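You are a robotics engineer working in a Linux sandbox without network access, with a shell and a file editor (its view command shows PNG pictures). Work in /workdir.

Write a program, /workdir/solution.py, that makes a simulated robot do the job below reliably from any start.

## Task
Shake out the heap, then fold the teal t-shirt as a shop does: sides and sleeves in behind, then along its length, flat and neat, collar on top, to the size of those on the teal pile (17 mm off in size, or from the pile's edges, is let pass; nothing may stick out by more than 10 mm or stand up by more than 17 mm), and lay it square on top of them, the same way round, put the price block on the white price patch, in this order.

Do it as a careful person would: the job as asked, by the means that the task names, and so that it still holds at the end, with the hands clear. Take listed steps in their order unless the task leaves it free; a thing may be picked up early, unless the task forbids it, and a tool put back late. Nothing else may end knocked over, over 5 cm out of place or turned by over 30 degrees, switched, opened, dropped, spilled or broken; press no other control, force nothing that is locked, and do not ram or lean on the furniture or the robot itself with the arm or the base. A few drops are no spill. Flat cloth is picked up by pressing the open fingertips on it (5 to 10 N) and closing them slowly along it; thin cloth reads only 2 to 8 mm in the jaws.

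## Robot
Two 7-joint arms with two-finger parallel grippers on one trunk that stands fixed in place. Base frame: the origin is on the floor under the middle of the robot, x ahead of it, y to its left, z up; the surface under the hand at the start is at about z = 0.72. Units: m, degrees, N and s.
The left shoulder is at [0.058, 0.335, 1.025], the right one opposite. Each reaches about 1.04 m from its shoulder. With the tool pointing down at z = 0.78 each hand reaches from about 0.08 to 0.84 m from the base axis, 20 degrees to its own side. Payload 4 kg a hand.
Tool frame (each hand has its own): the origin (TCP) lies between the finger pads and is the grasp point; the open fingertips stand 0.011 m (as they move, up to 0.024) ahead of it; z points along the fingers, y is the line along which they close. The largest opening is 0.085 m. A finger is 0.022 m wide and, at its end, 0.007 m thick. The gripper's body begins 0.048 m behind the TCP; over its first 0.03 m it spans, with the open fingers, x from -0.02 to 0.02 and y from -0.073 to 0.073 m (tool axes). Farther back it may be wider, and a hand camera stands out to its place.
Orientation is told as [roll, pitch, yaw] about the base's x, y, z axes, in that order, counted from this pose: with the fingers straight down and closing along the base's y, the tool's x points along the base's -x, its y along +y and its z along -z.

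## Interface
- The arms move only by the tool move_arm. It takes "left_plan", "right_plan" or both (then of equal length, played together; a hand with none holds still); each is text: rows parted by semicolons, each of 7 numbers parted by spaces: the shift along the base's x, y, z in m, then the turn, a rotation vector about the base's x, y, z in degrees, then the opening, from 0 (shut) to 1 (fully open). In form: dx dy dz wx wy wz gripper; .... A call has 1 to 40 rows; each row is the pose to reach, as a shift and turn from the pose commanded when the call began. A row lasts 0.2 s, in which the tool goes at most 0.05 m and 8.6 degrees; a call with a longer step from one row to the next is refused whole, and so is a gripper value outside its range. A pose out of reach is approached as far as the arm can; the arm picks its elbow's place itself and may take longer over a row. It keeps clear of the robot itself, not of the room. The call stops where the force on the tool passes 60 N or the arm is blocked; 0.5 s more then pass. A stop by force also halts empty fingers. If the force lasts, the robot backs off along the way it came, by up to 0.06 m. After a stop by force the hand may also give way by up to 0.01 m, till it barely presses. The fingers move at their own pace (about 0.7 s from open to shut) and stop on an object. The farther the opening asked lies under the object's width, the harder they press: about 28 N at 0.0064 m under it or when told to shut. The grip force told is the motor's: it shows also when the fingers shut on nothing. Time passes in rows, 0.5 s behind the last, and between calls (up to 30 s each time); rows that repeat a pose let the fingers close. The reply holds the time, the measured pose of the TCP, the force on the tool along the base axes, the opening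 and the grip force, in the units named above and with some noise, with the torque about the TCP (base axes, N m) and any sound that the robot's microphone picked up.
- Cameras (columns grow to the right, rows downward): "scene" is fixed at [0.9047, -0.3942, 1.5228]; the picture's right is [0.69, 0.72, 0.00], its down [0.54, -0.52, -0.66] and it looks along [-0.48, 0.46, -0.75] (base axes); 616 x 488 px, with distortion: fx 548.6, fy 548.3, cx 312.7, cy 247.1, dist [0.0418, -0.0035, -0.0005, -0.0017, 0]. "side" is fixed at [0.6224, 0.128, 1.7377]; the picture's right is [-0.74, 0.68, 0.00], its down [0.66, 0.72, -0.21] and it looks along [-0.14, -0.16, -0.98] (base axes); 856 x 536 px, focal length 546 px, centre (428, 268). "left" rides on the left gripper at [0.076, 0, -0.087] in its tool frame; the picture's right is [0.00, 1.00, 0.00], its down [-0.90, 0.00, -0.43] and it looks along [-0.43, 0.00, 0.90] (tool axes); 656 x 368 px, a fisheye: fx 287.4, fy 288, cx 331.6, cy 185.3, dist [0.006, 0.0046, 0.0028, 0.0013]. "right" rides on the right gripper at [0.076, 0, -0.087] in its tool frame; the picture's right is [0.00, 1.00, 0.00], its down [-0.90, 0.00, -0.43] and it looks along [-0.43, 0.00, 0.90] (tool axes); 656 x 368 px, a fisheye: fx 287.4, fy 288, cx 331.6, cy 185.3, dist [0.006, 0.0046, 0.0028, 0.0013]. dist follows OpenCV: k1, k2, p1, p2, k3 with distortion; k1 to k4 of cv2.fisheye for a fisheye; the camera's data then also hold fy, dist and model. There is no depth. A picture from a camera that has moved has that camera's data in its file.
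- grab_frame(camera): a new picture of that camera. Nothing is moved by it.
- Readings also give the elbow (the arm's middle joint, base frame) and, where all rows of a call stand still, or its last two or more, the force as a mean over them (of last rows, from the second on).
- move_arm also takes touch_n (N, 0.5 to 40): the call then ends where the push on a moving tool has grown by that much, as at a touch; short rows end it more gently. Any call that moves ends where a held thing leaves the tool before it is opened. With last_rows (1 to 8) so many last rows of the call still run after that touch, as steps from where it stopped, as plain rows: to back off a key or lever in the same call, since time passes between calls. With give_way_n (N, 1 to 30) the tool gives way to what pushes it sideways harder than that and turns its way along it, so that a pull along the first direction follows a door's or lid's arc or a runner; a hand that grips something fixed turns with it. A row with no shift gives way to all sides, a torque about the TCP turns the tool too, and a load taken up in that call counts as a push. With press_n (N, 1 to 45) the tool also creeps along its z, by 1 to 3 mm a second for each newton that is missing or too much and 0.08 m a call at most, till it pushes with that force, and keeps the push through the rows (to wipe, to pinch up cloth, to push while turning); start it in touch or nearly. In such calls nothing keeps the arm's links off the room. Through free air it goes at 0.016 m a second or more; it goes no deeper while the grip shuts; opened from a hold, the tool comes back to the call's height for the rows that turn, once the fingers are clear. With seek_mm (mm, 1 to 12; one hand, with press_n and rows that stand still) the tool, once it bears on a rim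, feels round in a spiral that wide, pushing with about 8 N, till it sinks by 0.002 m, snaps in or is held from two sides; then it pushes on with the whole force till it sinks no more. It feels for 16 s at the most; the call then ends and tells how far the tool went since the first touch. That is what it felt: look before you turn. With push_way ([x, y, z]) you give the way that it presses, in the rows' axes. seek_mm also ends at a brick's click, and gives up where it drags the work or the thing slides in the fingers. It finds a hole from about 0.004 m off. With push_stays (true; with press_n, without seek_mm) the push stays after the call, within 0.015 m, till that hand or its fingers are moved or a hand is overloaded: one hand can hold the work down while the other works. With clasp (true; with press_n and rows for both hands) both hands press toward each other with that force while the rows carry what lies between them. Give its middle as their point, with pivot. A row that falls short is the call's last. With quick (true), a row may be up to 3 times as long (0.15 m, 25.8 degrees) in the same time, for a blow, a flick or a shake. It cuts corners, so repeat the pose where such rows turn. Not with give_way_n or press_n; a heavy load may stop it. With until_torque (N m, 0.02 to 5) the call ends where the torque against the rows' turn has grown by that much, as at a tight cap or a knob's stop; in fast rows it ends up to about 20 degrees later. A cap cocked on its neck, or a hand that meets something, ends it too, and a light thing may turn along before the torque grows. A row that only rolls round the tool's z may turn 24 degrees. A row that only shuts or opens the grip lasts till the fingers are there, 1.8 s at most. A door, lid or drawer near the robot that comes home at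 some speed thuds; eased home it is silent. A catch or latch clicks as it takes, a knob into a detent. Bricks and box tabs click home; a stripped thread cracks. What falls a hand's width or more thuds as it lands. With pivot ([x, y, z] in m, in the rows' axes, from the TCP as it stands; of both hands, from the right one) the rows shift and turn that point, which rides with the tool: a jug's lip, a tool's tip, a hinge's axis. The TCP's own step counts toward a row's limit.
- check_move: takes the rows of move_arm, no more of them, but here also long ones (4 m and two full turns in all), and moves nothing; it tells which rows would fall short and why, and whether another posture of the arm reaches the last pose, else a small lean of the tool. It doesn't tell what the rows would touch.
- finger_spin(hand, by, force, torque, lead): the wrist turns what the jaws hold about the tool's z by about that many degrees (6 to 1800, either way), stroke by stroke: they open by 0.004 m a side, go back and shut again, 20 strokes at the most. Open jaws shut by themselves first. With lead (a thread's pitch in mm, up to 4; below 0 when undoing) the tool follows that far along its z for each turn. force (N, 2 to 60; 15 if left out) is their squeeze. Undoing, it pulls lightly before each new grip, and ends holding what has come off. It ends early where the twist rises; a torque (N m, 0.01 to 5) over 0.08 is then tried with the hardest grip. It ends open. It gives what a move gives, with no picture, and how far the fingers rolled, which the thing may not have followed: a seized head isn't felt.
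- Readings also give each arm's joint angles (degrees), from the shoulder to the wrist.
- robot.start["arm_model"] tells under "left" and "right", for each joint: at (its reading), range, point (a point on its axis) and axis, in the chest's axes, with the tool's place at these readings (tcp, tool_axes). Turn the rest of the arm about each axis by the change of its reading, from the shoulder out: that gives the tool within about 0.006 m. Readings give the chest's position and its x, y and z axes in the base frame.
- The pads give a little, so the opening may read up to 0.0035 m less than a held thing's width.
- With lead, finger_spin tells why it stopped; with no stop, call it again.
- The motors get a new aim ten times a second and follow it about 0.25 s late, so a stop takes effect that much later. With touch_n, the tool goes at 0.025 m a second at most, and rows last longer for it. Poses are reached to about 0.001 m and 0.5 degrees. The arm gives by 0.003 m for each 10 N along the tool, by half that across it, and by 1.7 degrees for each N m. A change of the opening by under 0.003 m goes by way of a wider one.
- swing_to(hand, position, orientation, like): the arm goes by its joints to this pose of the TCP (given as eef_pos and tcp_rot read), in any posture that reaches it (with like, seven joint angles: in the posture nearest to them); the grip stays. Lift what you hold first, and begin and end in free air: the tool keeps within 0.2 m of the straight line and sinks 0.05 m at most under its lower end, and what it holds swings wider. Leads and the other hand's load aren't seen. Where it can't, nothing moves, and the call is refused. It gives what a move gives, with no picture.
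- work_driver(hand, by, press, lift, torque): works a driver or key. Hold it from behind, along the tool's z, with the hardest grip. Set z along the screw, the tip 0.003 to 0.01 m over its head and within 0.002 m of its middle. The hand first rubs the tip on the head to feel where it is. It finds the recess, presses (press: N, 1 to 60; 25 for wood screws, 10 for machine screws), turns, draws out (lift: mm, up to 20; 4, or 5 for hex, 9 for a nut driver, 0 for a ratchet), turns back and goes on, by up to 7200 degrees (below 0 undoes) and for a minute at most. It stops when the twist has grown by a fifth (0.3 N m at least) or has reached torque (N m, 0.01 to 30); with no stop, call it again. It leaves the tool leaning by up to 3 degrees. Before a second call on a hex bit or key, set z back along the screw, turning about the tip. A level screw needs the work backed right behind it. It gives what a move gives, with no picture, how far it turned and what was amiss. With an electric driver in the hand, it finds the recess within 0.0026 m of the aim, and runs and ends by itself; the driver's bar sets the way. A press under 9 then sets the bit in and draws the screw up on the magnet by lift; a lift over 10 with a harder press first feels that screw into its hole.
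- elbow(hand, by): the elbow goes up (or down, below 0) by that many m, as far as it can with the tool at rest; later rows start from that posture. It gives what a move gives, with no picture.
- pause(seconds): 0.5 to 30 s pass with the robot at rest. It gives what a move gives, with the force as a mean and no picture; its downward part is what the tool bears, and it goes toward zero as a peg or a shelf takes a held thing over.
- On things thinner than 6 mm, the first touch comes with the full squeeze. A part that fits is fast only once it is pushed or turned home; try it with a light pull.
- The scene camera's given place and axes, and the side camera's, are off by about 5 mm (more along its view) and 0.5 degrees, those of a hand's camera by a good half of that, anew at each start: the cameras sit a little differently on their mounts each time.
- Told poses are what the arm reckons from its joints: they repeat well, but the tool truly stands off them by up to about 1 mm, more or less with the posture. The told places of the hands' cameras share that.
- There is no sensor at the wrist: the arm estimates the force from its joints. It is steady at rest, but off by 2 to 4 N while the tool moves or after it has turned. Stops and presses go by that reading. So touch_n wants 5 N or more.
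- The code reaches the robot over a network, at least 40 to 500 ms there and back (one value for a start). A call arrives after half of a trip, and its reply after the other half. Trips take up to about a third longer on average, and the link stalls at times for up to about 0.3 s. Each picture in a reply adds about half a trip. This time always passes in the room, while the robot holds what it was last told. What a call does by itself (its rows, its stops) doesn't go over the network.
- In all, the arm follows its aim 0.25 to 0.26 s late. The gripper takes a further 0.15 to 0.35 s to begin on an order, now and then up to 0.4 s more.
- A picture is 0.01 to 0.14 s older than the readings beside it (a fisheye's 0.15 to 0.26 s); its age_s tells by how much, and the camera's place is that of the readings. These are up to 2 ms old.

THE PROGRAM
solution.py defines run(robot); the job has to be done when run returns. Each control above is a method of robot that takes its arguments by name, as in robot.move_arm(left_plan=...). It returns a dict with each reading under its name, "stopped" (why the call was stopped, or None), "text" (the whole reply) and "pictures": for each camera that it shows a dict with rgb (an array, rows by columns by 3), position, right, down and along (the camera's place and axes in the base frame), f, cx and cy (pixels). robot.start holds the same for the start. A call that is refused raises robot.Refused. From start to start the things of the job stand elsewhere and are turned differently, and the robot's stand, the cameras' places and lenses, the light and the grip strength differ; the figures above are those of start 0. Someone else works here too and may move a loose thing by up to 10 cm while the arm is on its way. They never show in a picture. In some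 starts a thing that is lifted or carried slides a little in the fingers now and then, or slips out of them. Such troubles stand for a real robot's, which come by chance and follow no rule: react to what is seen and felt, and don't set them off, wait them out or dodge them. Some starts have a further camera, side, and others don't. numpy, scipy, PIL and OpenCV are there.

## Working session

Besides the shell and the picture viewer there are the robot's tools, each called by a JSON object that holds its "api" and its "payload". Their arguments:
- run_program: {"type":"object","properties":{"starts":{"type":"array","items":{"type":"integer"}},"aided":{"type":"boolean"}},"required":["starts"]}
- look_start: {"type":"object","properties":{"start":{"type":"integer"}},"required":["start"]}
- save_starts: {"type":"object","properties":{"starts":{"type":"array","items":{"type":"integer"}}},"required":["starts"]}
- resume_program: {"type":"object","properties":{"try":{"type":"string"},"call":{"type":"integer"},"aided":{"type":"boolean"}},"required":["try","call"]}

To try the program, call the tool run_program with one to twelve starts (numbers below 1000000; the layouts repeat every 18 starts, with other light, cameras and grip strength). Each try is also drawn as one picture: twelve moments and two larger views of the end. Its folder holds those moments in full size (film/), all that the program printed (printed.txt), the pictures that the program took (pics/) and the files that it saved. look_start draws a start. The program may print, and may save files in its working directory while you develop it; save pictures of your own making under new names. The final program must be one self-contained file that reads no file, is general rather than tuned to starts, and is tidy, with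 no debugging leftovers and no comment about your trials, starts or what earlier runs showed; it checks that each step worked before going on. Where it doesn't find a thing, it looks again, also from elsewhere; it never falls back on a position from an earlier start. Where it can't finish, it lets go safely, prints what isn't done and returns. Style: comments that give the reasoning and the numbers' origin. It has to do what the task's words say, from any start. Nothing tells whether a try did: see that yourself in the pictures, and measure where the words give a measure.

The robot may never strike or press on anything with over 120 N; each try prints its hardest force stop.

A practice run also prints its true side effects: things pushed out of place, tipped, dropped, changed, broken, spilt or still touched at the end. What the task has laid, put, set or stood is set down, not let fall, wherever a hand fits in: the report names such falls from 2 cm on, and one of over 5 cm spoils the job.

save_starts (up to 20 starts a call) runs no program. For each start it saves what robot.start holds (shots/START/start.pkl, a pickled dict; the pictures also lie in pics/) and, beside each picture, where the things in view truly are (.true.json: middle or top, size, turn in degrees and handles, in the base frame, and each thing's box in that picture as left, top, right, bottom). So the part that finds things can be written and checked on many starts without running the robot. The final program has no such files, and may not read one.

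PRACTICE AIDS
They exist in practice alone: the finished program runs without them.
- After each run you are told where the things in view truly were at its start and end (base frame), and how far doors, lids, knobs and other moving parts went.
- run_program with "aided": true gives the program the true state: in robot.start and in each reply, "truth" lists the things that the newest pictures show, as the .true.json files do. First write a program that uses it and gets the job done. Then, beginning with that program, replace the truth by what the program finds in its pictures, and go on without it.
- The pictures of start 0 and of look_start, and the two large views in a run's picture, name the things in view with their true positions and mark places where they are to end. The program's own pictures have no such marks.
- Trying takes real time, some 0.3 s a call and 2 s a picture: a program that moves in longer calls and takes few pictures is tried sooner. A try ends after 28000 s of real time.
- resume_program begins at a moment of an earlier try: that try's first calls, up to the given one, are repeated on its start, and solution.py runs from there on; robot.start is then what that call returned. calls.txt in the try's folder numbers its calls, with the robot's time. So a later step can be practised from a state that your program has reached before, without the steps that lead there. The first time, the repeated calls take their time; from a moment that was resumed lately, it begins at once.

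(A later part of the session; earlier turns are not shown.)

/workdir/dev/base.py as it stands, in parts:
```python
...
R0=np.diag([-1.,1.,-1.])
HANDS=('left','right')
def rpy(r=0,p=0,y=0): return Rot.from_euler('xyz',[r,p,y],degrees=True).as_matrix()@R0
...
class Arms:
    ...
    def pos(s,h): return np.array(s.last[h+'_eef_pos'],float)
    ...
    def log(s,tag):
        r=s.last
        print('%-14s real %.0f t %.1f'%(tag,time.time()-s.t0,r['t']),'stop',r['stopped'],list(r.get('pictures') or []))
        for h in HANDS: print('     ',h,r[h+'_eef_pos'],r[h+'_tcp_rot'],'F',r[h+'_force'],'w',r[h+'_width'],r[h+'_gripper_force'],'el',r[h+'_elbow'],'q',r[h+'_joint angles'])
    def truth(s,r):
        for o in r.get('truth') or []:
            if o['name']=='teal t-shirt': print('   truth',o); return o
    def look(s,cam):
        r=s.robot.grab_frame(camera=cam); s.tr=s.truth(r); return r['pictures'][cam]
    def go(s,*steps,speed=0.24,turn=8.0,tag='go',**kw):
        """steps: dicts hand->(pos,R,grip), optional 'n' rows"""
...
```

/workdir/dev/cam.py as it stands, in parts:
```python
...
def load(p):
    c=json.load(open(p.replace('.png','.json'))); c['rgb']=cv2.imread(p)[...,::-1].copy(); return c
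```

View /workdir/runs/003_start3/film.png

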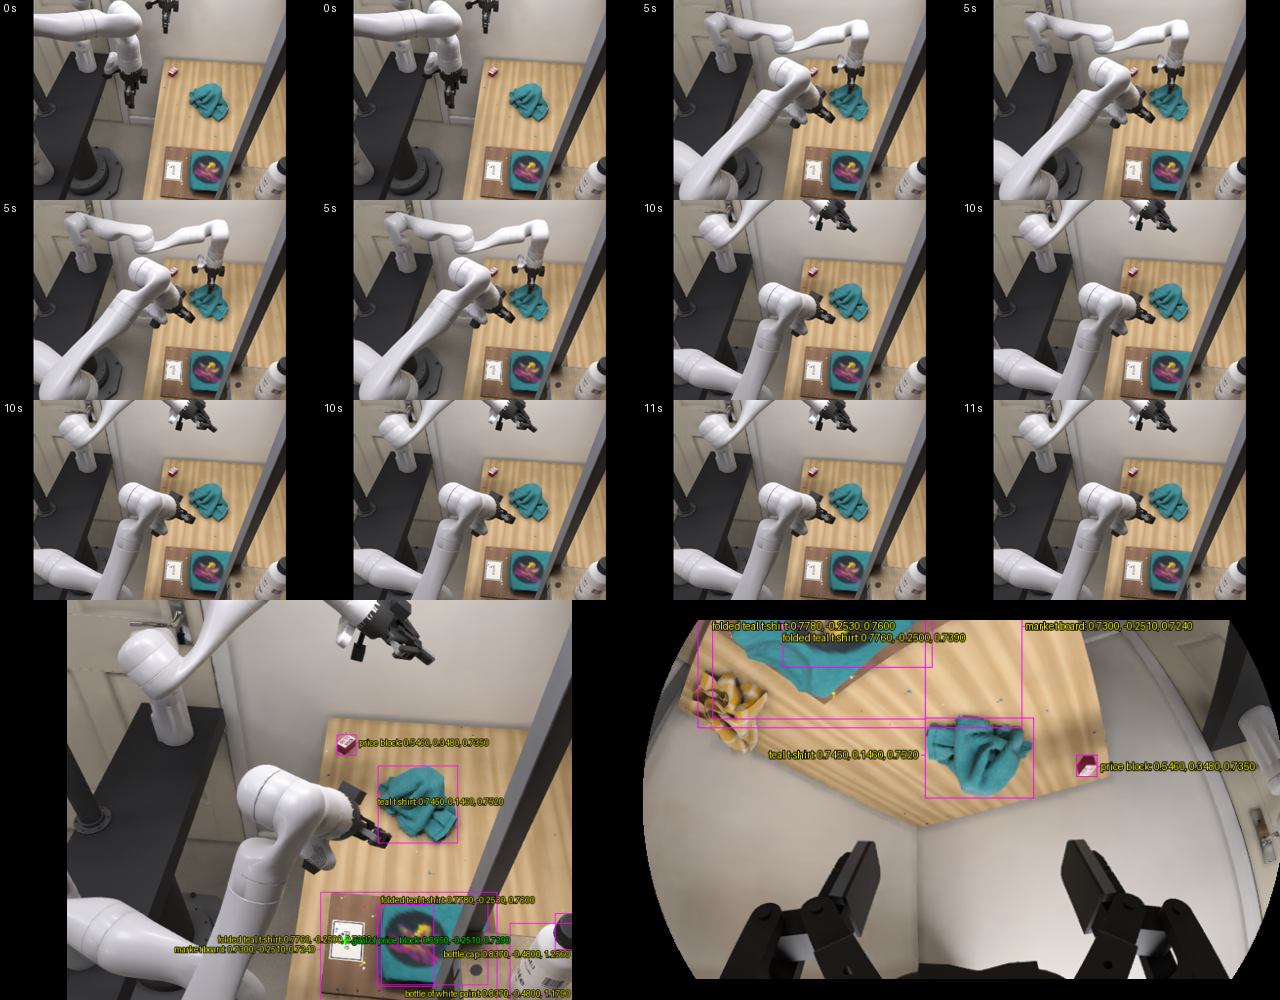

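```bash
cd /workdir; cat >> dev/base.py <<'E'
SH={'left':np.array([0.06,0.33,1.025]),'right':np.array([0.06,-0.33,1.025])}
SG={'left':1,'right':-1}
UP,FORE,HAND=0.4208,0.3143,0.3095
def Rz(a): c,s=np.cos(a),np.sin(a); return np.array([[c,-s,0],[s,c,0],[0,0,1.]])
def Ry(a): c,s=np.cos(a),np.sin(a); return np.array([[c,0,s],[0,1.,0],[-s,0,c]])
def ik(h,p,R,swivel=0.0,flip=False):
    W=np.asarray(p)-HAND*R[:,2]-SH[h]; d=np.linalg.norm(W)
    if d>UP+FORE-0.002: return None
    n=W/d; up=np.array([0,0,1.])-n*n[2]; up/=np.linalg.norm(up); out=np.cross(up,n)*SG[h]
    a=(UP**2-FORE**2+d*d)/(2*d); sw=np.radians(swivel)
    E=a*n+np.sqrt(UP**2-a*a)*(np.cos(sw)*up+np.sin(sw)*out)
    q1=np.arctan2(E[1],E[0]); q2=np.arccos(E[2]/UP)
    if abs(q1)>np.radians(110): q1-=np.sign(q1)*np.pi; q2=-q2
    A=Rz(q1)@Ry(q2)
    f=A.T@(W-E)/FORE; q3=np.arctan2(f[1],f[0]); q4=np.arccos(f[2]); A=A@Rz(q3)@Ry(q4)
    M=A.T@R@Rz(np.pi)
    q5=np.arctan2(M[1,2],M[0,2]); q6=np.arccos(np.clip(M[2,2],-1,1))
    if flip: q5-=np.sign(q5)*np.pi; q6=-q6
    M=(Rz(q5)@Ry(q6)).T@M; q7=np.arctan2(M[1,0],M[0,0]); g=SG[h]
    return np.degrees([-g*q1,q2,g*q3,q4,g*q5,q6,g*q7])
def tool(az,tilt,roll=0):
    """fingers lean by tilt from straight down toward azimuth az; roll 0: jaws level, camera on top"""
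    return Rz(np.radians(az))@Ry(np.radians(-tilt))@R0@Rz(np.radians(180+roll))
def swing(a,h,p,R,swivel=0,flip=False):
    q=ik(h,p,R,swivel,flip); e=Rot.from_matrix(R@R0.T).as_euler('xyz',degrees=True)
    print('swing like',q.round(0))
    a.last=a.robot.swing_to(hand=h,position=[float(v) for v in p],orientation=[float(v) for v in e],like=[float(v) for v in q]); a.log('swing')
E
python3 -c "
import sys; sys.path.insert(0,'dev')
from base import *
for s in range(18):
    d=pickle.load(open(f'shots/{s}/start.pkl','rb'))
    for h in HANDS:
        p=np.array(d[h+'_eef_pos']);R=rpy(*d[h+'_tcp_rot']);q=np.array(d[h+'_joint angles'])
        b=min(range(-90,90),key=lambda w:np.abs(ik(h,p,R,w)-q)[:6].sum())
        print(s,h,q,b,ik(h,p,R,b).round(0),d[h+'_elbow'])
"
```

```text
0 left [-23.8  17.5 -41.2  85.9  11.5  80.9 162.1] 14 [-24.  16. -41.  87.  11.  81. 162.] [0.1699, 0.3859, 1.4271]
0 right [ -8.5  31.4 -45.4  79.7  22.3  78.  142.7] 25 [ -9.  30. -46.  81.  22.  78. 143.] [0.272, -0.369, 1.386]
1 left [  21.    22.6   38.2   85.5  -14.1   76.8 -161.8] -18 [  21.   24.   39.   85.  -15.   77. -161.] [0.2171, 0.277, 1.412]
1 right [ 10.8  36.  -30.3  69.5  17.6  78.9 140.6] 19 [ 11.  35. -30.  70.  17.  79. 141.] [0.3009, -0.2911, 1.367]
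2 left [-23.3  16.6 -38.1  89.   10.4  78.  164.2] 13 [-25.  16. -40.  90.  10.  78. 164.] [0.164, 0.382, 1.4289]
2 right [ -1.9  18.6 -39.6  80.5  11.8  85.1 142.8] 15 [ -2.  17. -40.  82.  11.  85. 143.] [0.19, -0.3409, 1.4251]
3 left [  40.6   27.7   64.7   83.7  -25.    84.2 -156. ] -34 [  39.   30.   64.   82.  -27.   84. -155.] [0.2179, 0.206, 1.3951]
3 right [ -5.   19.2 -42.7  84.4  13.   81.3 141.9] 16 [ -5.  18. -43.  85.  12.  81. 142.] [0.1928, -0.3489, 1.423]
4 left [  11.7   22.2   22.    85.2   -8.5   74.3 -168.8] -10 [  12.   23.   22.   85.   -9.   74. -169.] [0.219, 0.3031, 1.4139]
4 right [ 16.7  21.9 -22.7  74.7   8.5  85.  141.3] 10 [ 17.  21. -22.  75.   8.  85. 141.] [0.2101, -0.2909, 1.416]
5 left [-18.1  15.8 -31.1  89.7   8.3  76.7 166. ] 10 [-18.  15. -31.  91.   8.  77. 166.] [0.1641, 0.37, 1.4312]
5 right [  8.4  35.2 -33.6  68.   18.8  82.  140.5] 21 [  8.  34. -33.  69.  18.  82. 140.] [0.2979, -0.302, 1.371]
6 left [-23.8  19.  -42.4  88.2  13.   77.7 160.2] 15 [-24.  18. -42.  89.  12.  78. 161.] [0.1792, 0.39, 1.4239]
6 right [  6.4  20.4 -32.2  80.2  10.8  82.4 141.5] 13 [  7.  19. -32.  81.  10.  82. 142.] [0.2029, -0.32, 1.4201]
7 left [-10.4  23.2 -31.5  91.4  12.7  69.  156.7] 14 [-11.  22. -32.  92.  13.  69. 156.] [0.2191, 0.3659, 1.4132]
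7 right [ -1.3  31.6 -36.6  79.2  18.9  75.3 144.1] 21 [ -2.  31. -37.  80.  19.  75. 144.] [0.2771, -0.3411, 1.3849]
8 left [ -8.3  17.9 -24.9  84.1   7.6  79.7 163. ] 9 [ -8.  17. -24.  85.   7.  80. 163.] [0.184, 0.354, 1.4259]
8 right [ -5.7  30.4 -41.3  78.1  19.9  78.6 144.3] 23 [ -7.  29. -42.  79.  20.  79. 144.] [0.267, -0.3578, 1.3899]
9 left [-22.4  24.  -50.8  81.5  18.5  83.1 151.9] 23 [-24.  23. -52.  83.  18.  83. 152.] [0.2112, 0.4011, 1.411]
9 right [ 25.5  23.5 -13.1  72.4   5.2  84.6 142. ] 6 [ 26.  23. -12.  73.   5.  85. 142.] [0.2121, -0.2629, 1.4111]
10 left [-28.1  19.6 -66.2  89.   18.1  83.2 141. ] 22 [-30.  17. -66.  90.  16.  83. 142.] [0.1748, 0.402, 1.4231]
10 right [ -7.3  31.5 -46.2  75.8  22.4  81.9 142.3] 26 [ -8.  30. -47.  77.  22.  82. 142.] [0.2729, -0.365, 1.3859]
11 left [-19.5  17.2 -32.7  94.3   9.7  71.3 164.9] 11 [-20.  16. -33.  95.   9.  71. 165.] [0.172, 0.3762, 1.4278]
11 right [ 12.4  24.  -29.   81.2  11.6  77.8 138.2] 14 [ 12.  23. -30.  82.  12.  78. 138.] [0.2249, -0.3, 1.4112]
12 left [-23.8  16.7 -40.5  84.3  10.8  83.  163.2] 14 [-25.  16. -42.  85.  10.  83. 163.] [0.1651, 0.384, 1.429]
12 right [ -1.2  20.2 -40.1  83.   13.   81.5 140.9] 16 [ -2.  19. -41.  84.  12.  82. 141.] [0.201, -0.3401, 1.421]
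13 left [ -9.7  15.7 -23.7  81.6   6.3  84.1 166.1] 8 [ -9.  15. -24.  82.   6.  84. 166.] [0.169, 0.3541, 1.4309]
13 right [ 13.8  23.8 -26.5  82.   10.7  76.7 139.1] 12 [ 14.  23. -26.  83.  10.  77. 139.] [0.2229, -0.2961, 1.4109]
14 left [-23.3  21.7 -44.1  91.5  15.7  73.2 156.8] 18 [-24.  21. -45.  93.  15.  73. 157.] [0.1969, 0.397, 1.4172]
14 right [ -3.6  31.2 -40.9  76.3  20.2  79.6 143.3] 23 [ -4.  30. -41.  77.  20.  80. 143.] [0.2731, -0.3509, 1.3869]
15 left [-21.8  21.6 -44.9  85.   15.1  79.9 156.1] 18 [-22.  20. -45.  86.  14.  80. 157.] [0.197, 0.3929, 1.418]
15 right [  6.2  20.1 -32.4  79.2  10.7  83.7 141.8] 13 [  6.  19. -32.  80.  10.  84. 142.] [0.2009, -0.3209, 1.421]
16 left [-22.4  16.3 -34.4  94.5   9.6  72.2 166.1] 11 [-23.  15. -35.  95.   9.  72. 166.] [0.1629, 0.3791, 1.4301]
16 right [ 18.5  22.7 -20.9  76.4   8.   82.2 141.1] 10 [ 18.  22. -22.  77.   8.  82. 141.] [0.2138, -0.2849, 1.414]
17 left [  33.4   26.9   61.    84.5  -23.5   82.3 -151.9] -31 [  32.   29.   60.   83.  -25.   82. -152.] [0.2282, 0.2302, 1.3982]
17 right [  1.7  33.6 -39.2  71.6  20.6  81.7 141.1] 24 [  1.  33. -40.  73.  20.  82. 141.] [0.289, -0.3302, 1.3779]
```

```bash
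cd /workdir; cat dev/base.py > solution.py; cat >> solution.py <<'E'
def run(robot):
    a=Arms(robot); a.truth(robot.start)
    swing(a,'left',[0.6,0.25,1.05],tool(-10,25))
    swing(a,'right',[0.6,-0.2,1.05],tool(15,25))
    a.look('right')
    a.go({'left':([0.7,0.15,0.95],tool(-10,25),0.7)})
    a.look('left')
    a.go({'left':([0.73,0.15,0.85],tool(-10,15),None)},{'left':([0.75,0.15,0.78],None,None)},{'left':(None,None,0),'n':4})
    a.go({'left':([0.75,0.15,1.0],tool(-10,35),None)},{'left':([0.75,0.15,1.35],tool(-10,70),None),'right':([0.5,-0.2,1.05],tool(50,95),None)})
    for c in ('right','side','scene','left'): a.look(c)
    a.log('end')
E
cat > dev/mont.py <<'E'
import sys,cv2,numpy as np
# mont.py out cols width files...
out,cols,w=sys.argv[1],int(sys.argv[2]),int(sys.argv[3]); ims=[]
for f in sys.argv[4:]:
    im=cv2.imread(f); im=cv2.resize(im,(w,int(im.shape[0]*w/im.shape[1])),interpolation=cv2.INTER_AREA if w<im.shape[1] else cv2.INTER_CUBIC)
    t=f.replace('runs/','').replace('pics/','').replace('.png','').replace('.jpg','').replace('start','s')
    cv2.putText(im,t,(4,14),0,0.45,(0,0,0),3);cv2.putText(im,t,(4,14),0,0.45,(255,255,255),1); ims.append(im)
rows=[]
for i in range(0,len(ims),cols):
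    r=ims[i:i+cols]; h=max(m.shape[0] for m in r)
    r=[np.pad(m,((0,h-m.shape[0]),(0,0),(0,0))) for m in r]+[np.zeros((h,w,3),np.uint8)]*(cols-len(r)); rows.append(np.hstack(r))
cv2.imwrite(out,np.vstack(rows))
E
```

```text
(no output)
```

{"api": "run_program", "payload": {"starts": [3], "aided": true}}

```text
start 3: the program ran to its end; ended at 32 s after 11 calls; force stops 0; side effects: mk tee is still touched; picture: runs/004_start3/film.png
truly, at the start (base frame, m): teal t-shirt middle [0.745, 0.146, 0.752], its own corners (two of the hem, then the upper outer ends) [[0.666, 0.142, 0.721], [0.738, 0.151, 0.721], [0.794, 0.048, 0.721], [0.69, 0.223, 0.721]], the middle of its top edge [0.829, 0.124, 0.725], 20% lying open; price block middle [0.546, 0.348, 0.735], turned -123.0 degrees; white price patch top [0.595, -0.251, 0.729], turned -90.0 degrees
truly, at the end (base frame, m): teal t-shirt middle [0.784, 0.143, 1.27], its own corners (two of the hem, then the upper outer ends) [[0.755, 0.102, 1.179], [0.788, 0.138, 1.238], [0.87, 0.073, 1.252], [0.717, 0.158, 1.077]], the middle of its top edge [0.868, 0.127, 1.234], 12% lying open; price block middle [0.546, 0.348, 0.735], turned -123.0 degrees; white price patch top [0.595, -0.251, 0.729], turned -90.0 degrees; market board middle [0.73, -0.251, 0.724], turned -90.0 degrees; folded teal t-shirt middle [0.778, -0.253, 0.76], turned -89.0 degrees; folded teal t-shirt middle [0.776, -0.25, 0.739], turned -91.0 degrees
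 0.124, 0.725]}
go             real 61 t 25.0 stop None []
      left [0.7501, 0.1496, 0.7796] [0.0, 15.1, 169.7] F [1.3, 2.5, 1.8] w 0.0088 19.8 el [0.41, 0.2381, 1.2393] q [15.6, 59.4, 1.1, 61.3, 0.4, 44.2, -5.1]
      right [0.5999, -0.2003, 1.0498] [0.0, 24.9, -165.1] F [-4.1, 3.2, -1.0] w 0.0853 0.1 el [0.1838, -0.309, 1.426] q [12.2, 17.4, -1.0, 90.3, -0.6, 47.4, 2.1]
go             real 99 t 30.4 stop None []
      left [0.7497, 0.1497, 1.3493] [0.8, 70.4, 171.1] F [1.4, -2.0, 3.6] w 0.0088 19.7 el [0.1619, 0.2892, 1.4309] q [24.7, 15.0, 9.8, 71.1, 10.5, 24.4, -14.1]
      right [0.4996, -0.2001, 1.0499] [-179.3, 84.8, 50.9] F [-2.9, -4.1, 0.9] w 0.0853 0.1 el [0.192, -0.725, 0.9629] q [-69.9, 99.4, -93.9, 139.5, -8.7, -19.3, 104.3]
   truth {'name': 'teal t-shirt', 'centre': [0.783, 0.143, 1.271], 'corners': [[0.877, 0.065, 1.262], [0.864, 0.164, 1.18], [0.734, 0.186, 1.171], [0.685, 0.116, 1.16]], 'top_z': 1.391, 'own_corners': [[0.754, 0.101, 1.18], [0.788, 0.138, 1.238], [0.872, 0.075, 1.252], [0.712, 0.156, 1.078]], 'lies_open': 0.13, 'neck': [0.868, 0.13, 1.234]}
   truth {'name': 'teal t-shirt', 'centre': [0.784, 0.143, 1.27], 'corners': [[0.875, 0.063, 1.262], [0.866, 0.161, 1.181], [0.736, 0.187, 1.171], [0.692, 0.113, 1.158]], 'top_z': 1.391, 'own_corners': [[0.755, 0.101, 1.18], [0.788, 0.138, 1.238], [0.871, 0.073, 1.252], [0.717, 0.157, 1.077]], 'lies_open': 0.12, 'neck': [0.867, 0.127, 1.234]}
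   truth {'name': 'teal t-shirt', 'centre': [0.785, 0.143, 1.27], 'corners': [[0.875, 0.063, 1.262], [0.866, 0.161, 1.181], [0.737, 0.188, 1.171], [0.691, 0.116, 1.158]], 'top_z': 1.391, 'own_corners': [[0.755, 0.102, 1.179], [0.788, 0.138, 1.237], [0.87, 0.073, 1.252], [0.717, 0.159, 1.077]], 'lies_open': 0.12, 'neck': [0.868, 0.127, 1.234]}
   truth {'name': 'teal t-shirt', 'centre': [0.784, 0.143, 1.27], 'corners': [[0.876, 0.064, 1.262], [0.866, 0.163, 1.181], [0.736, 0.186, 1.17], [0.69, 0.111, 1.164]], 'top_z': 1.391, 'own_corners': [[0.755, 0.101, 1.18], [0.788, 0.138, 1.237], [0.871, 0.074, 1.252], [0.716, 0.156, 1.077]], 'lies_open': 0.13, 'neck': [0.868, 0.129, 1.234]}
end            real 114 t 30.4 stop None []
      left [0.7497, 0.1497, 1.3493] [0.8, 70.4, 171.1] F [1.4, -2.0, 3.6] w 0.0088 19.7 el [0.1619, 0.2892, 1.4309] q [24.7, 15.0, 9.8, 71.1, 10.5, 24.4, -14.1]
      right [0.4996, -0.2001, 1.0499] [-179.3, 84.8, 50.9] F [-2.9, -4.1, 0.9] w 0.0853 0.1 el [0.192, -0.725, 0.9629] q [-69.9, 99.4, -93.9, 139.5, -8.7, -19.3, 104.3]
```

```bash
cd /workdir; R=$(ls -dt runs/*|head -1); grep -v truth $R/printed.txt; python3 dev/mont.py pics/m.png 2 656 $(ls $R/pics/*.png | grep -v 000_)
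```

```text
swing like [ 8. 16.  0. 92. -1. 47.  3.]
swing          real 7 t 8.9 stop None []
      left [0.5998, 0.2502, 1.0498] [0.2, 24.8, 170.2] F [0.8, 1.2, 1.8] w 0.0853 0.0 el [0.1771, 0.3192, 1.429] q [8.1, 16.2, 0.6, 92.0, -1.9, 47.0, 3.4]
      right [0.4353, -0.1513, 1.0688] [0.1, -0.1, -0.1] F [-0.1, -1.6, 1.2] w 0.0853 0.2 el [0.1928, -0.3489, 1.423] q [-5.0, 19.2, -42.7, 84.4, 13.0, 81.3, 141.9]
swing like [13. 17.  0. 90. -1. 47.  2.]
swing          real 17 t 16.9 stop None []
      left [0.5998, 0.2502, 1.0498] [0.3, 24.8, 170.2] F [0.9, 1.8, 2.7] w 0.0853 0.1 el [0.1771, 0.3192, 1.429] q [8.1, 16.2, 0.7, 92.0, -1.9, 47.0, 3.4]
      right [0.6, -0.2003, 1.0498] [0.0, 24.9, -165.1] F [-4.4, 0.8, -1.5] w 0.0853 0.0 el [0.1838, -0.309, 1.426] q [12.2, 17.4, -1.0, 90.3, -0.6, 47.4, 2.1]
go             real 24 t 19.7 stop None []
      left [0.6999, 0.1502, 0.9512] [-0.2, 25.0, 170.0] F [2.0, 1.8, 1.6] w 0.06 0.0 el [0.2979, 0.2549, 1.3638] q [18.6, 36.3, 2.7, 78.5, 2.3, 40.5, -8.3]
      right [0.5999, -0.2002, 1.0498] [0.0, 24.9, -165.1] F [-4.2, 3.1, -0.4] w 0.0853 0.1 el [0.1838, -0.309, 1.426] q [12.2, 17.4, -1.0, 90.3, -0.6, 47.4, 2.1]
go             real 61 t 25.0 stop None []
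      left [0.7501, 0.1496, 0.7796] [0.0, 15.1, 169.7] F [1.3, 2.5, 1.8] w 0.0088 19.8 el [0.41, 0.2381, 1.2393] q [15.6, 59.4, 1.1, 61.3, 0.4, 44.2, -5.1]
      right [0.5999, -0.2003, 1.0498] [0.0, 24.9, -165.1] F [-4.1, 3.2, -1.0] w 0.0853 0.1 el [0.1838, -0.309, 1.426] q [12.2, 17.4, -1.0, 90.3, -0.6, 47.4, 2.1]
go             real 99 t 30.4 stop None []
      left [0.7497, 0.1497, 1.3493] [0.8, 70.4, 171.1] F [1.4, -2.0, 3.6] w 0.0088 19.7 el [0.1619, 0.2892, 1.4309] q [24.7, 15.0, 9.8, 71.1, 10.5, 24.4, -14.1]
      right [0.4996, -0.2001, 1.0499] [-179.3, 84.8, 50.9] F [-2.9, -4.1, 0.9] w 0.0853 0.1 el [0.192, -0.725, 0.9629] q [-69.9, 99.4, -93.9, 139.5, -8.7, -19.3, 104.3]
end            real 114 t 30.4 stop None []
      left [0.7497, 0.1497, 1.3493] [0.8, 70.4, 171.1] F [1.4, -2.0, 3.6] w 0.0088 19.7 el [0.1619, 0.2892, 1.4309] q [24.7, 15.0, 9.8, 71.1, 10.5, 24.4, -14.1]
      right [0.4996, -0.2001, 1.0499] [-179.3, 84.8, 50.9] F [-2.9, -4.1, 0.9] w 0.0853 0.1 el [0.192, -0.725, 0.9629] q [-69.9, 99.4, -93.9, 139.5, -8.7, -19.3, 104.3]
```

View /workdir/pics/m.png

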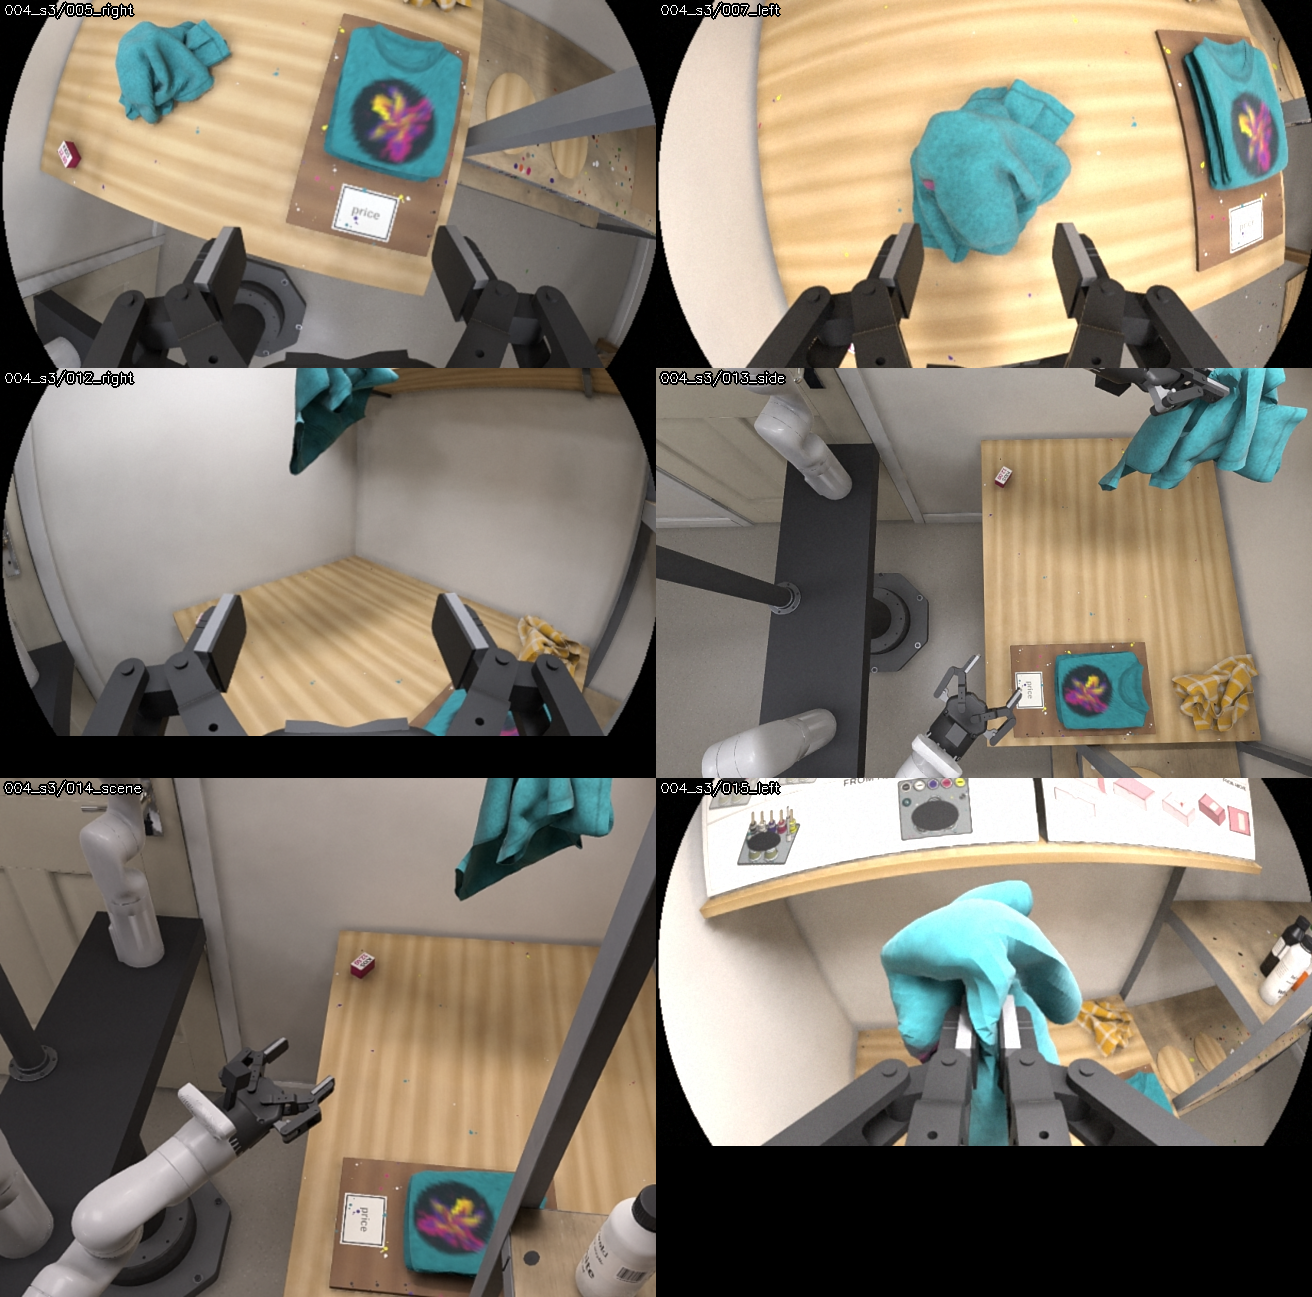

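```bash
cd /workdir; cat >> dev/base.py <<'E'
TZ=0.72
def azim(h,p): return np.degrees(np.arctan2(p[1]-SH[h][1],p[0]-SH[h][0]))
def lean(h,p,least=0,reach=0.69):
    az=azim(h,p)
    for t in np.arange(least,90,1.):
        if np.linalg.norm(np.asarray(p)-HAND*tool(az,t)[:,2]-SH[h])<reach: break
    return az,t
def nat(h,p,least=0,roll=0): return tool(*lean(h,p,least),roll)
def pinch(a,tg,op=0.5):
    st0={};st1={};st2={};st3={}
    for h,(xy,R) in tg.items():
        tip=np.array([xy[0],xy[1],TZ]); p=tip-0.021*R[:,2]+[0,0,0.011*abs(R[2,0])]
        st0[h]=(p+[0,0,0.1],R,op); st1[h]=(p+[0,0,0.015],R,op); st2[h]=(p-[0,0,0.01],R,op); st3[h]=(None,None,0)
    a.go(st0,st1,tag='hover')
    a.go(st2,touch_n=6,tag='touch')
    a.go({**st3,'n':6},press_n=7,tag='close'); print(a.last['text'])
E
cat dev/base.py > solution.py; cat >> solution.py <<'E'
def run(robot):
    a=Arms(robot); T=a.truth(robot.start)
    swing(a,'left',[0.6,0.25,1.05],tool(-10,25))
    swing(a,'right',[0.6,-0.2,1.05],tool(15,25))
    c=np.array(T['centre']); s=max(T['own_corners'][2:],key=lambda p:np.linalg.norm(p-c)); s=np.array(s)
    d=(c-s)[:2]; d/=np.linalg.norm(d); xy=s[:2]+0.012*d
    pinch(a,{'left':(xy,nat('left',[*xy,0.74]))})
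    a.look('left')
    P=[0.75,0.15,1.38]
    a.go({'left':(a.pos('left')+[0,0,0.1],None,None)},{'left':(P,nat('left',P,45),None),'right':([0.45,-0.2,1.15],tool(35,65),None)})
    for c in ('right','scene','left'): a.look(c)
    P1=[0.75,0.0,1.27];P2=[0.75,0.38,0.85]
    a.go({'left':([0.75,-0.05,1.38],nat('left',[0.75,-0.05,1.38],45),None)},{'left':(P1,nat('left',P1,45),None)},{'left':(P2,nat('left',P2,20),None),'right':([0.6,-0.0,1.15],tool(30,30),None)})
    for c in ('right','side'): a.look(c)
    a.log('end')
E
```

```text
(no output)
```

{"api": "run_program", "payload": {"starts": [3,13,2,11], "aided": true}}

```text
start 3: the program ran to its end; ended at 38 s after 13 calls; force stops 0; side effects: mk tee is still touched; picture: runs/005_start3/film.png
truly, at the start (base frame, m): teal t-shirt middle [0.745, 0.146, 0.752], its own corners (two of the hem, then the upper outer ends) [[0.666, 0.142, 0.721], [0.738, 0.151, 0.721], [0.794, 0.048, 0.721], [0.69, 0.223, 0.721]], the middle of its top edge [0.829, 0.124, 0.725], 20% lying open; price block middle [0.546, 0.348, 0.735], turned -123.0 degrees; white price patch top [0.595, -0.251, 0.729], turned -90.0 degrees
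truly, at the end (base frame, m): teal t-shirt middle [0.752, 0.195, 0.75], its own corners (two of the hem, then the upper outer ends) [[0.802, 0.131, 0.721], [0.782, 0.204, 0.722], [0.773, 0.379, 0.817], [0.736, 0.061, 0.721]], the middle of its top edge [0.706, 0.269, 0.722], 32% lying open; price block middle [0.546, 0.348, 0.735], turned -123.0 degrees; white price patch top [0.595, -0.251, 0.729], turned -90.0 degrees
 q [16.6, -17.7, 19.6, 134.6, -80.4, 30.4, 102.6]
   truth {'name': 'teal t-shirt', 'centre': [0.774, 0.14, 1.109], 'corners': [[0.741, 0.079, 0.912], [0.86, 0.094, 0.978], [0.801, 0.211, 0.91], [0.714, 0.227, 1.195]], 'top_z': 1.378, 'own_corners': [[0.805, 0.194, 0.89], [0.743, 0.17, 1.041], [0.785, 0.136, 1.361], [0.753, 0.104, 0.917]], 'lies_open': 0.12, 'neck': [0.735, 0.216, 1.146]}
   truth {'name': 'teal t-shirt', 'centre': [0.764, 0.15, 1.109], 'corners': [[0.771, 0.086, 0.931], [0.848, 0.18, 0.973], [0.726, 0.214, 0.896], [0.679, 0.194, 1.193]], 'top_z': 1.376, 'own_corners': [[0.727, 0.204, 0.893], [0.722, 0.154, 1.044], [0.786, 0.137, 1.36], [0.771, 0.111, 0.916]], 'lies_open': 0.1, 'neck': [0.698, 0.191, 1.145]}
   truth {'name': 'teal t-shirt', 'centre': [0.769, 0.15, 1.108], 'corners': [[0.78, 0.087, 0.985], [0.856, 0.181, 0.975], [0.734, 0.21, 0.894], [0.683, 0.196, 1.191]], 'top_z': 1.375, 'own_corners': [[0.737, 0.201, 0.891], [0.728, 0.153, 1.043], [0.786, 0.137, 1.36], [0.775, 0.113, 0.916]], 'lies_open': 0.1, 'neck': [0.705, 0.193, 1.143]}
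go             real 188 t 36.8 stop None []
      left [0.7496, 0.3806, 0.85] [-0.1, 20.3, -175.9] F [-0.3, -1.6, 1.9] w 0.0032 18.8 el [0.3749, 0.3501, 1.303] q [-2.6, 48.5, 3.2, 72.7, -3.8, 38.6, 2.8]
      right [0.6006, 0.0003, 1.1503] [-0.1, 29.9, -150.1] F [-5.0, 1.1, -1.6] w 0.0853 0.1 el [0.2159, -0.267, 1.4101] q [24.0, 23.8, -13.1, 65.3, 8.6, 61.7, -6.8]
   truth {'name': 'teal t-shirt', 'centre': [0.752, 0.195, 0.75], 'corners': [[0.715, 0.043, 0.726], [0.84, 0.038, 0.741], [0.786, 0.395, 0.816], [0.698, 0.356, 0.793]], 'top_z': 0.833, 'own_corners': [[0.802, 0.131, 0.721], [0.782, 0.204, 0.722], [0.773, 0.38, 0.817], [0.736, 0.061, 0.721]], 'lies_open': 0.32, 'neck': [0.706, 0.269, 0.722]}
   truth {'name': 'teal t-shirt', 'centre': [0.752, 0.195, 0.75], 'corners': [[0.715, 0.043, 0.726], [0.84, 0.038, 0.742], [0.786, 0.395, 0.817], [0.698, 0.356, 0.793]], 'top_z': 0.833, 'own_corners': [[0.802, 0.131, 0.721], [0.782, 0.204, 0.722], [0.773, 0.379, 0.817], [0.736, 0.061, 0.721]], 'lies_open': 0.32, 'neck': [0.706, 0.269, 0.722]}
end            real 197 t 36.8 stop None []
      left [0.7496, 0.3806, 0.85] [-0.1, 20.3, -175.9] F [-0.3, -1.6, 1.9] w 0.0032 18.8 el [0.3749, 0.3501, 1.303] q [-2.6, 48.5, 3.2, 72.7, -3.8, 38.6, 2.8]
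      right [0.6006, 0.0003, 1.1503] [-0.1, 29.9, -150.1] F [-5.0, 1.1, -1.6] w 0.0853 0.1 el [0.2159, -0.267, 1.4101] q [24.0, 23.8, -13.1, 65.3, 8.6, 61.7, -6.8]

start 13: the program ran to its end; ended at 44 s after 13 calls; force stops 0; side effects: mk tee is still touched; picture: runs/005_start13/film.png
truly, at the start (base frame, m): teal t-shirt middle [0.739, 0.127, 0.752], its own corners (two of the hem, then the upper outer ends) [[0.818, 0.132, 0.721], [0.746, 0.123, 0.721], [0.69, 0.226, 0.721], [0.794, 0.051, 0.721]], the middle of its top edge [0.655, 0.15, 0.725], 20% lying open; price block middle [0.543, 0.35, 0.735], turned -68.0 degrees; white price patch top [0.581, -0.253, 0.729], turned -88.0 degrees; market board middle [0.716, -0.249, 0.724], turned -88.0 degrees; folded teal t-shirt middle [0.764, -0.25, 0.76], turned -87.0 degrees
truly, at the end (base frame, m): teal t-shirt middle [0.752, 0.206, 0.753], its own corners (two of the hem, then the upper outer ends) [[0.706, 0.03, 0.722], [0.735, 0.12, 0.77], [0.747, 0.38, 0.829], [0.822, 0.082, 0.727]], the middle of its top edge [0.695, 0.219, 0.764], 26% lying open; price block middle [0.543, 0.35, 0.735], turned -68.0 degrees; white price patch top [0.581, -0.253, 0.729], turned -88.0 degrees
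 1.426] q [20.6, -18.1, 22.4, 134.6, -80.0, 29.0, 102.1]
   truth {'name': 'teal t-shirt', 'centre': [0.776, 0.142, 1.123], 'corners': [[0.745, 0.063, 0.933], [0.847, 0.167, 0.938], [0.835, 0.19, 0.959], [0.7, 0.179, 0.969]], 'top_z': 1.384, 'own_corners': [[0.745, 0.085, 0.904], [0.779, 0.087, 1.055], [0.758, 0.15, 1.354], [0.818, 0.167, 0.934]], 'lies_open': 0.1, 'neck': [0.753, 0.096, 1.165]}
   truth {'name': 'teal t-shirt', 'centre': [0.776, 0.143, 1.122], 'corners': [[0.722, 0.081, 0.931], [0.851, 0.147, 0.937], [0.845, 0.173, 0.981], [0.711, 0.204, 0.969]], 'top_z': 1.383, 'own_corners': [[0.726, 0.103, 0.903], [0.762, 0.089, 1.054], [0.758, 0.15, 1.354], [0.824, 0.154, 0.934]], 'lies_open': 0.1, 'neck': [0.742, 0.103, 1.166]}
   truth {'name': 'teal t-shirt', 'centre': [0.776, 0.139, 1.122], 'corners': [[0.844, 0.101, 0.938], [0.85, 0.129, 0.981], [0.75, 0.224, 0.969], [0.697, 0.114, 0.93]], 'top_z': 1.383, 'own_corners': [[0.712, 0.13, 0.902], [0.738, 0.099, 1.053], [0.758, 0.15, 1.354], [0.824, 0.12, 0.934]], 'lies_open': 0.1, 'neck': [0.726, 0.119, 1.168]}
go             real 237 t 42.5 stop None []
      left [0.7498, 0.3797, 0.8505] [-0.3, 19.8, -176.2] F [-0.2, 0.1, -0.2] w 0.0036 30.6 el [0.376, 0.3511, 1.302] q [-2.9, 48.7, 2.6, 72.0, -2.8, 39.5, 2.3]
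      right [0.6001, 0.0002, 1.1496] [0.0, 30.0, -149.7] F [1.3, -1.2, 7.1] w 0.0852 0.1 el [0.2149, -0.2671, 1.4108] q [24.0, 23.6, -12.9, 65.8, 8.1, 61.3, -6.1]
   truth {'name': 'teal t-shirt', 'centre': [0.752, 0.206, 0.753], 'corners': [[0.696, 0.03, 0.722], [0.85, 0.088, 0.725], [0.783, 0.384, 0.839], [0.708, 0.379, 0.809]], 'top_z': 0.845, 'own_corners': [[0.706, 0.03, 0.722], [0.735, 0.12, 0.77], [0.747, 0.38, 0.829], [0.822, 0.082, 0.727]], 'lies_open': 0.26, 'neck': [0.695, 0.219, 0.764]}
   truth {'name': 'teal t-shirt', 'centre': [0.752, 0.206, 0.753], 'corners': [[0.696, 0.03, 0.722], [0.85, 0.088, 0.725], [0.783, 0.384, 0.839], [0.708, 0.379, 0.809]], 'top_z': 0.844, 'own_corners': [[0.706, 0.03, 0.722], [0.735, 0.12, 0.77], [0.747, 0.38, 0.829], [0.822, 0.082, 0.727]], 'lies_open': 0.26, 'neck': [0.695, 0.218, 0.764]}
end            real 246 t 42.5 stop None []
      left [0.7498, 0.3797, 0.8505] [-0.3, 19.8, -176.2] F [-0.2, 0.1, -0.2] w 0.0036 30.6 el [0.376, 0.3511, 1.302] q [-2.9, 48.7, 2.6, 72.0, -2.8, 39.5, 2.3]
      right [0.6001, 0.0002, 1.1496] [0.0, 30.0, -149.7] F [1.3, -1.2, 7.1] w 0.0852 0.1 el [0.2149, -0.2671, 1.4108] q [24.0, 23.6, -12.9, 65.8, 8.1, 61.3, -6.1]

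start 2: the program ran to its end; ended at 44 s after 13 calls; force stops 0; side effects: mk tee is still touched; picture: runs/005_start2/film.png
truly, at the start (base frame, m): teal t-shirt middle [0.742, 0.123, 0.755], its own corners (two of the hem, then the upper outer ends) [[0.735, 0.08, 0.721], [0.715, 0.13, 0.722], [0.733, 0.239, 0.721], [0.8, 0.084, 0.721]], the middle of its top edge [0.743, 0.153, 0.777], 18% lying open; price block middle [0.573, 0.375, 0.735], turned -108.0 degrees; white price patch top [0.582, -0.236, 0.729], turned -85.0 degrees
truly, at the end (base frame, m): teal t-shirt middle [0.765, 0.188, 0.752], its own corners (two of the hem, then the upper outer ends) [[0.773, 0.098, 0.721], [0.833, 0.185, 0.725], [0.757, 0.382, 0.822], [0.75, 0.033, 0.721]], the middle of its top edge [0.713, 0.248, 0.723], 26% lying open; price block middle [0.573, 0.375, 0.735], turned -108.0 degrees; white price patch top [0.582, -0.236, 0.729], turned -85.0 degrees
 -17.9, 19.7, 134.7, -80.9, 29.6, 102.7]
   truth {'name': 'teal t-shirt', 'centre': [0.777, 0.145, 1.112], 'corners': [[0.799, 0.061, 0.996], [0.833, 0.143, 1.033], [0.768, 0.24, 0.974], [0.683, 0.179, 1.123]], 'top_z': 1.38, 'own_corners': [[0.778, 0.192, 0.894], [0.816, 0.116, 1.042], [0.77, 0.148, 1.354], [0.753, 0.13, 0.934]], 'lies_open': 0.11, 'neck': [0.705, 0.167, 1.172]}
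   truth {'name': 'teal t-shirt', 'centre': [0.782, 0.128, 1.112], 'corners': [[0.816, 0.036, 0.999], [0.839, 0.125, 1.035], [0.766, 0.206, 0.981], [0.688, 0.159, 1.118]], 'top_z': 1.379, 'own_corners': [[0.783, 0.155, 0.892], [0.825, 0.097, 1.046], [0.77, 0.148, 1.354], [0.768, 0.098, 0.935]], 'lies_open': 0.1, 'neck': [0.709, 0.153, 1.168]}
   truth {'name': 'teal t-shirt', 'centre': [0.776, 0.142, 1.112], 'corners': [[0.799, 0.054, 0.993], [0.831, 0.135, 1.033], [0.772, 0.232, 0.986], [0.684, 0.178, 1.123]], 'top_z': 1.379, 'own_corners': [[0.776, 0.184, 0.893], [0.813, 0.109, 1.042], [0.77, 0.148, 1.354], [0.754, 0.125, 0.934]], 'lies_open': 0.1, 'neck': [0.705, 0.165, 1.171]}
go             real 247 t 42.2 stop None []
      left [0.7503, 0.3791, 0.8511] [0.2, 20.4, -176.2] F [-1.4, -1.5, -0.6] w 0.0035 19.4 el [0.3738, 0.3541, 1.3039] q [-3.4, 48.5, 2.0, 72.7, -3.1, 38.5, 2.8]
      right [0.6002, 0.0001, 1.1501] [-0.2, 29.8, -149.9] F [-0.9, -0.5, -2.3] w 0.0851 0.0 el [0.216, -0.266, 1.41] q [24.2, 23.8, -12.4, 65.3, 7.8, 61.7, -6.0]
   truth {'name': 'teal t-shirt', 'centre': [0.765, 0.188, 0.752], 'corners': [[0.744, 0.016, 0.738], [0.805, 0.026, 0.735], [0.775, 0.383, 0.842], [0.739, 0.39, 0.809]], 'top_z': 0.847, 'own_corners': [[0.773, 0.098, 0.721], [0.833, 0.185, 0.725], [0.758, 0.382, 0.822], [0.75, 0.033, 0.721]], 'lies_open': 0.27, 'neck': [0.713, 0.248, 0.723]}
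   truth {'name': 'teal t-shirt', 'centre': [0.765, 0.188, 0.752], 'corners': [[0.744, 0.016, 0.738], [0.805, 0.026, 0.735], [0.775, 0.383, 0.841], [0.738, 0.39, 0.809]], 'top_z': 0.847, 'own_corners': [[0.773, 0.098, 0.721], [0.833, 0.185, 0.725], [0.757, 0.382, 0.822], [0.75, 0.033, 0.721]], 'lies_open': 0.27, 'neck': [0.713, 0.248, 0.723]}
end            real 259 t 42.2 stop None []
      left [0.7503, 0.3791, 0.8511] [0.2, 20.4, -176.2] F [-1.4, -1.5, -0.6] w 0.0035 19.4 el [0.3738, 0.3541, 1.3039] q [-3.4, 48.5, 2.0, 72.7, -3.1, 38.5, 2.8]
      right [0.6002, 0.0001, 1.1501] [-0.2, 29.8, -149.9] F [-0.9, -0.5, -2.3] w 0.0851 0.0 el [0.216, -0.266, 1.41] q [24.2, 23.8, -12.4, 65.3, 7.8, 61.7, -6.0]

start 11: the program ran to its end; ended at 37 s after 13 calls; force stops 0; side effects: mk tee is still touched; picture: runs/005_start11/film.png
truly, at the start (base frame, m): teal t-shirt middle [0.742, 0.15, 0.755], its own corners (two of the hem, then the upper outer ends) [[0.749, 0.193, 0.721], [0.769, 0.143, 0.722], [0.752, 0.034, 0.721], [0.684, 0.189, 0.721]], the middle of its top edge [0.741, 0.12, 0.777], 18% lying open; price block middle [0.58, 0.37, 0.735], turned -100.0 degrees; white price patch top [0.59, -0.242, 0.729], turned -88.0 degrees; market board middle [0.725, -0.238, 0.724], turned -88.0 degrees
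truly, at the end (base frame, m): teal t-shirt middle [0.777, 0.195, 0.75], its own corners (two of the hem, then the upper outer ends) [[0.801, 0.048, 0.722], [0.729, 0.136, 0.728], [0.762, 0.378, 0.823], [0.753, 0.113, 0.721]], the middle of its top edge [0.782, 0.295, 0.724], 25% lying open; price block middle [0.58, 0.37, 0.735], turned -100.0 degrees; white price patch top [0.59, -0.242, 0.729], turned -88.0 degrees
 1.4259] q [15.5, -17.6, 18.8, 134.6, -80.8, 30.8, 103.0]
   truth {'name': 'teal t-shirt', 'centre': [0.775, 0.154, 1.11], 'corners': [[0.778, 0.074, 0.949], [0.832, 0.17, 0.931], [0.728, 0.247, 1.124], [0.711, 0.146, 1.039]], 'top_z': 1.375, 'own_corners': [[0.804, 0.125, 0.887], [0.712, 0.177, 1.051], [0.774, 0.142, 1.359], [0.782, 0.197, 0.929]], 'lies_open': 0.1, 'neck': [0.742, 0.223, 1.172]}
   truth {'name': 'teal t-shirt', 'centre': [0.776, 0.147, 1.11], 'corners': [[0.79, 0.065, 0.952], [0.834, 0.167, 0.932], [0.714, 0.229, 1.122], [0.714, 0.128, 1.04]], 'top_z': 1.376, 'own_corners': [[0.806, 0.12, 0.889], [0.711, 0.159, 1.05], [0.773, 0.142, 1.36], [0.78, 0.184, 0.929]], 'lies_open': 0.09, 'neck': [0.734, 0.215, 1.172]}
   truth {'name': 'teal t-shirt', 'centre': [0.778, 0.141, 1.11], 'corners': [[0.805, 0.058, 0.954], [0.834, 0.164, 0.932], [0.704, 0.214, 1.12], [0.711, 0.129, 1.046]], 'top_z': 1.376, 'own_corners': [[0.817, 0.112, 0.89], [0.711, 0.14, 1.049], [0.774, 0.142, 1.36], [0.776, 0.175, 0.928]], 'lies_open': 0.1, 'neck': [0.725, 0.202, 1.17]}
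go             real 210 t 37.1 stop None []
      left [0.7495, 0.3793, 0.8509] [0.0, 20.3, -175.6] F [1.9, -1.0, 0.8] w 0.0033 41.4 el [0.3739, 0.3519, 1.304] q [-3.0, 48.4, 2.3, 72.8, -2.7, 38.5, 1.6]
      right [0.6, -0.0004, 1.1491] [-0.3, 30.0, -150.2] F [1.9, 2.2, -0.1] w 0.0852 0.2 el [0.2161, -0.268, 1.4111] q [23.5, 23.7, -13.7, 65.8, 8.6, 61.3, -6.8]
   truth {'name': 'teal t-shirt', 'centre': [0.777, 0.195, 0.75], 'corners': [[0.741, 0.065, 0.746], [0.851, 0.029, 0.743], [0.798, 0.374, 0.819], [0.733, 0.382, 0.824]], 'top_z': 0.84, 'own_corners': [[0.801, 0.048, 0.722], [0.729, 0.136, 0.728], [0.762, 0.378, 0.822], [0.753, 0.113, 0.721]], 'lies_open': 0.25, 'neck': [0.782, 0.295, 0.724]}
   truth {'name': 'teal t-shirt', 'centre': [0.777, 0.195, 0.75], 'corners': [[0.741, 0.065, 0.746], [0.851, 0.029, 0.743], [0.798, 0.374, 0.819], [0.733, 0.382, 0.824]], 'top_z': 0.84, 'own_corners': [[0.801, 0.048, 0.722], [0.729, 0.136, 0.728], [0.762, 0.378, 0.822], [0.753, 0.113, 0.721]], 'lies_open': 0.25, 'neck': [0.782, 0.295, 0.724]}
end            real 216 t 37.1 stop None []
      left [0.7495, 0.3793, 0.8509] [0.0, 20.3, -175.6] F [1.9, -1.0, 0.8] w 0.0033 41.4 el [0.3739, 0.3519, 1.304] q [-3.0, 48.4, 2.3, 72.8, -2.7, 38.5, 1.6]
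      right [0.6, -0.0004, 1.1491] [-0.3, 30.0, -150.2] F [1.9, 2.2, -0.1] w 0.0852 0.2 el [0.2161, -0.268, 1.4111] q [23.5, 23.7, -13.7, 65.8, 8.6, 61.3, -6.8]
```

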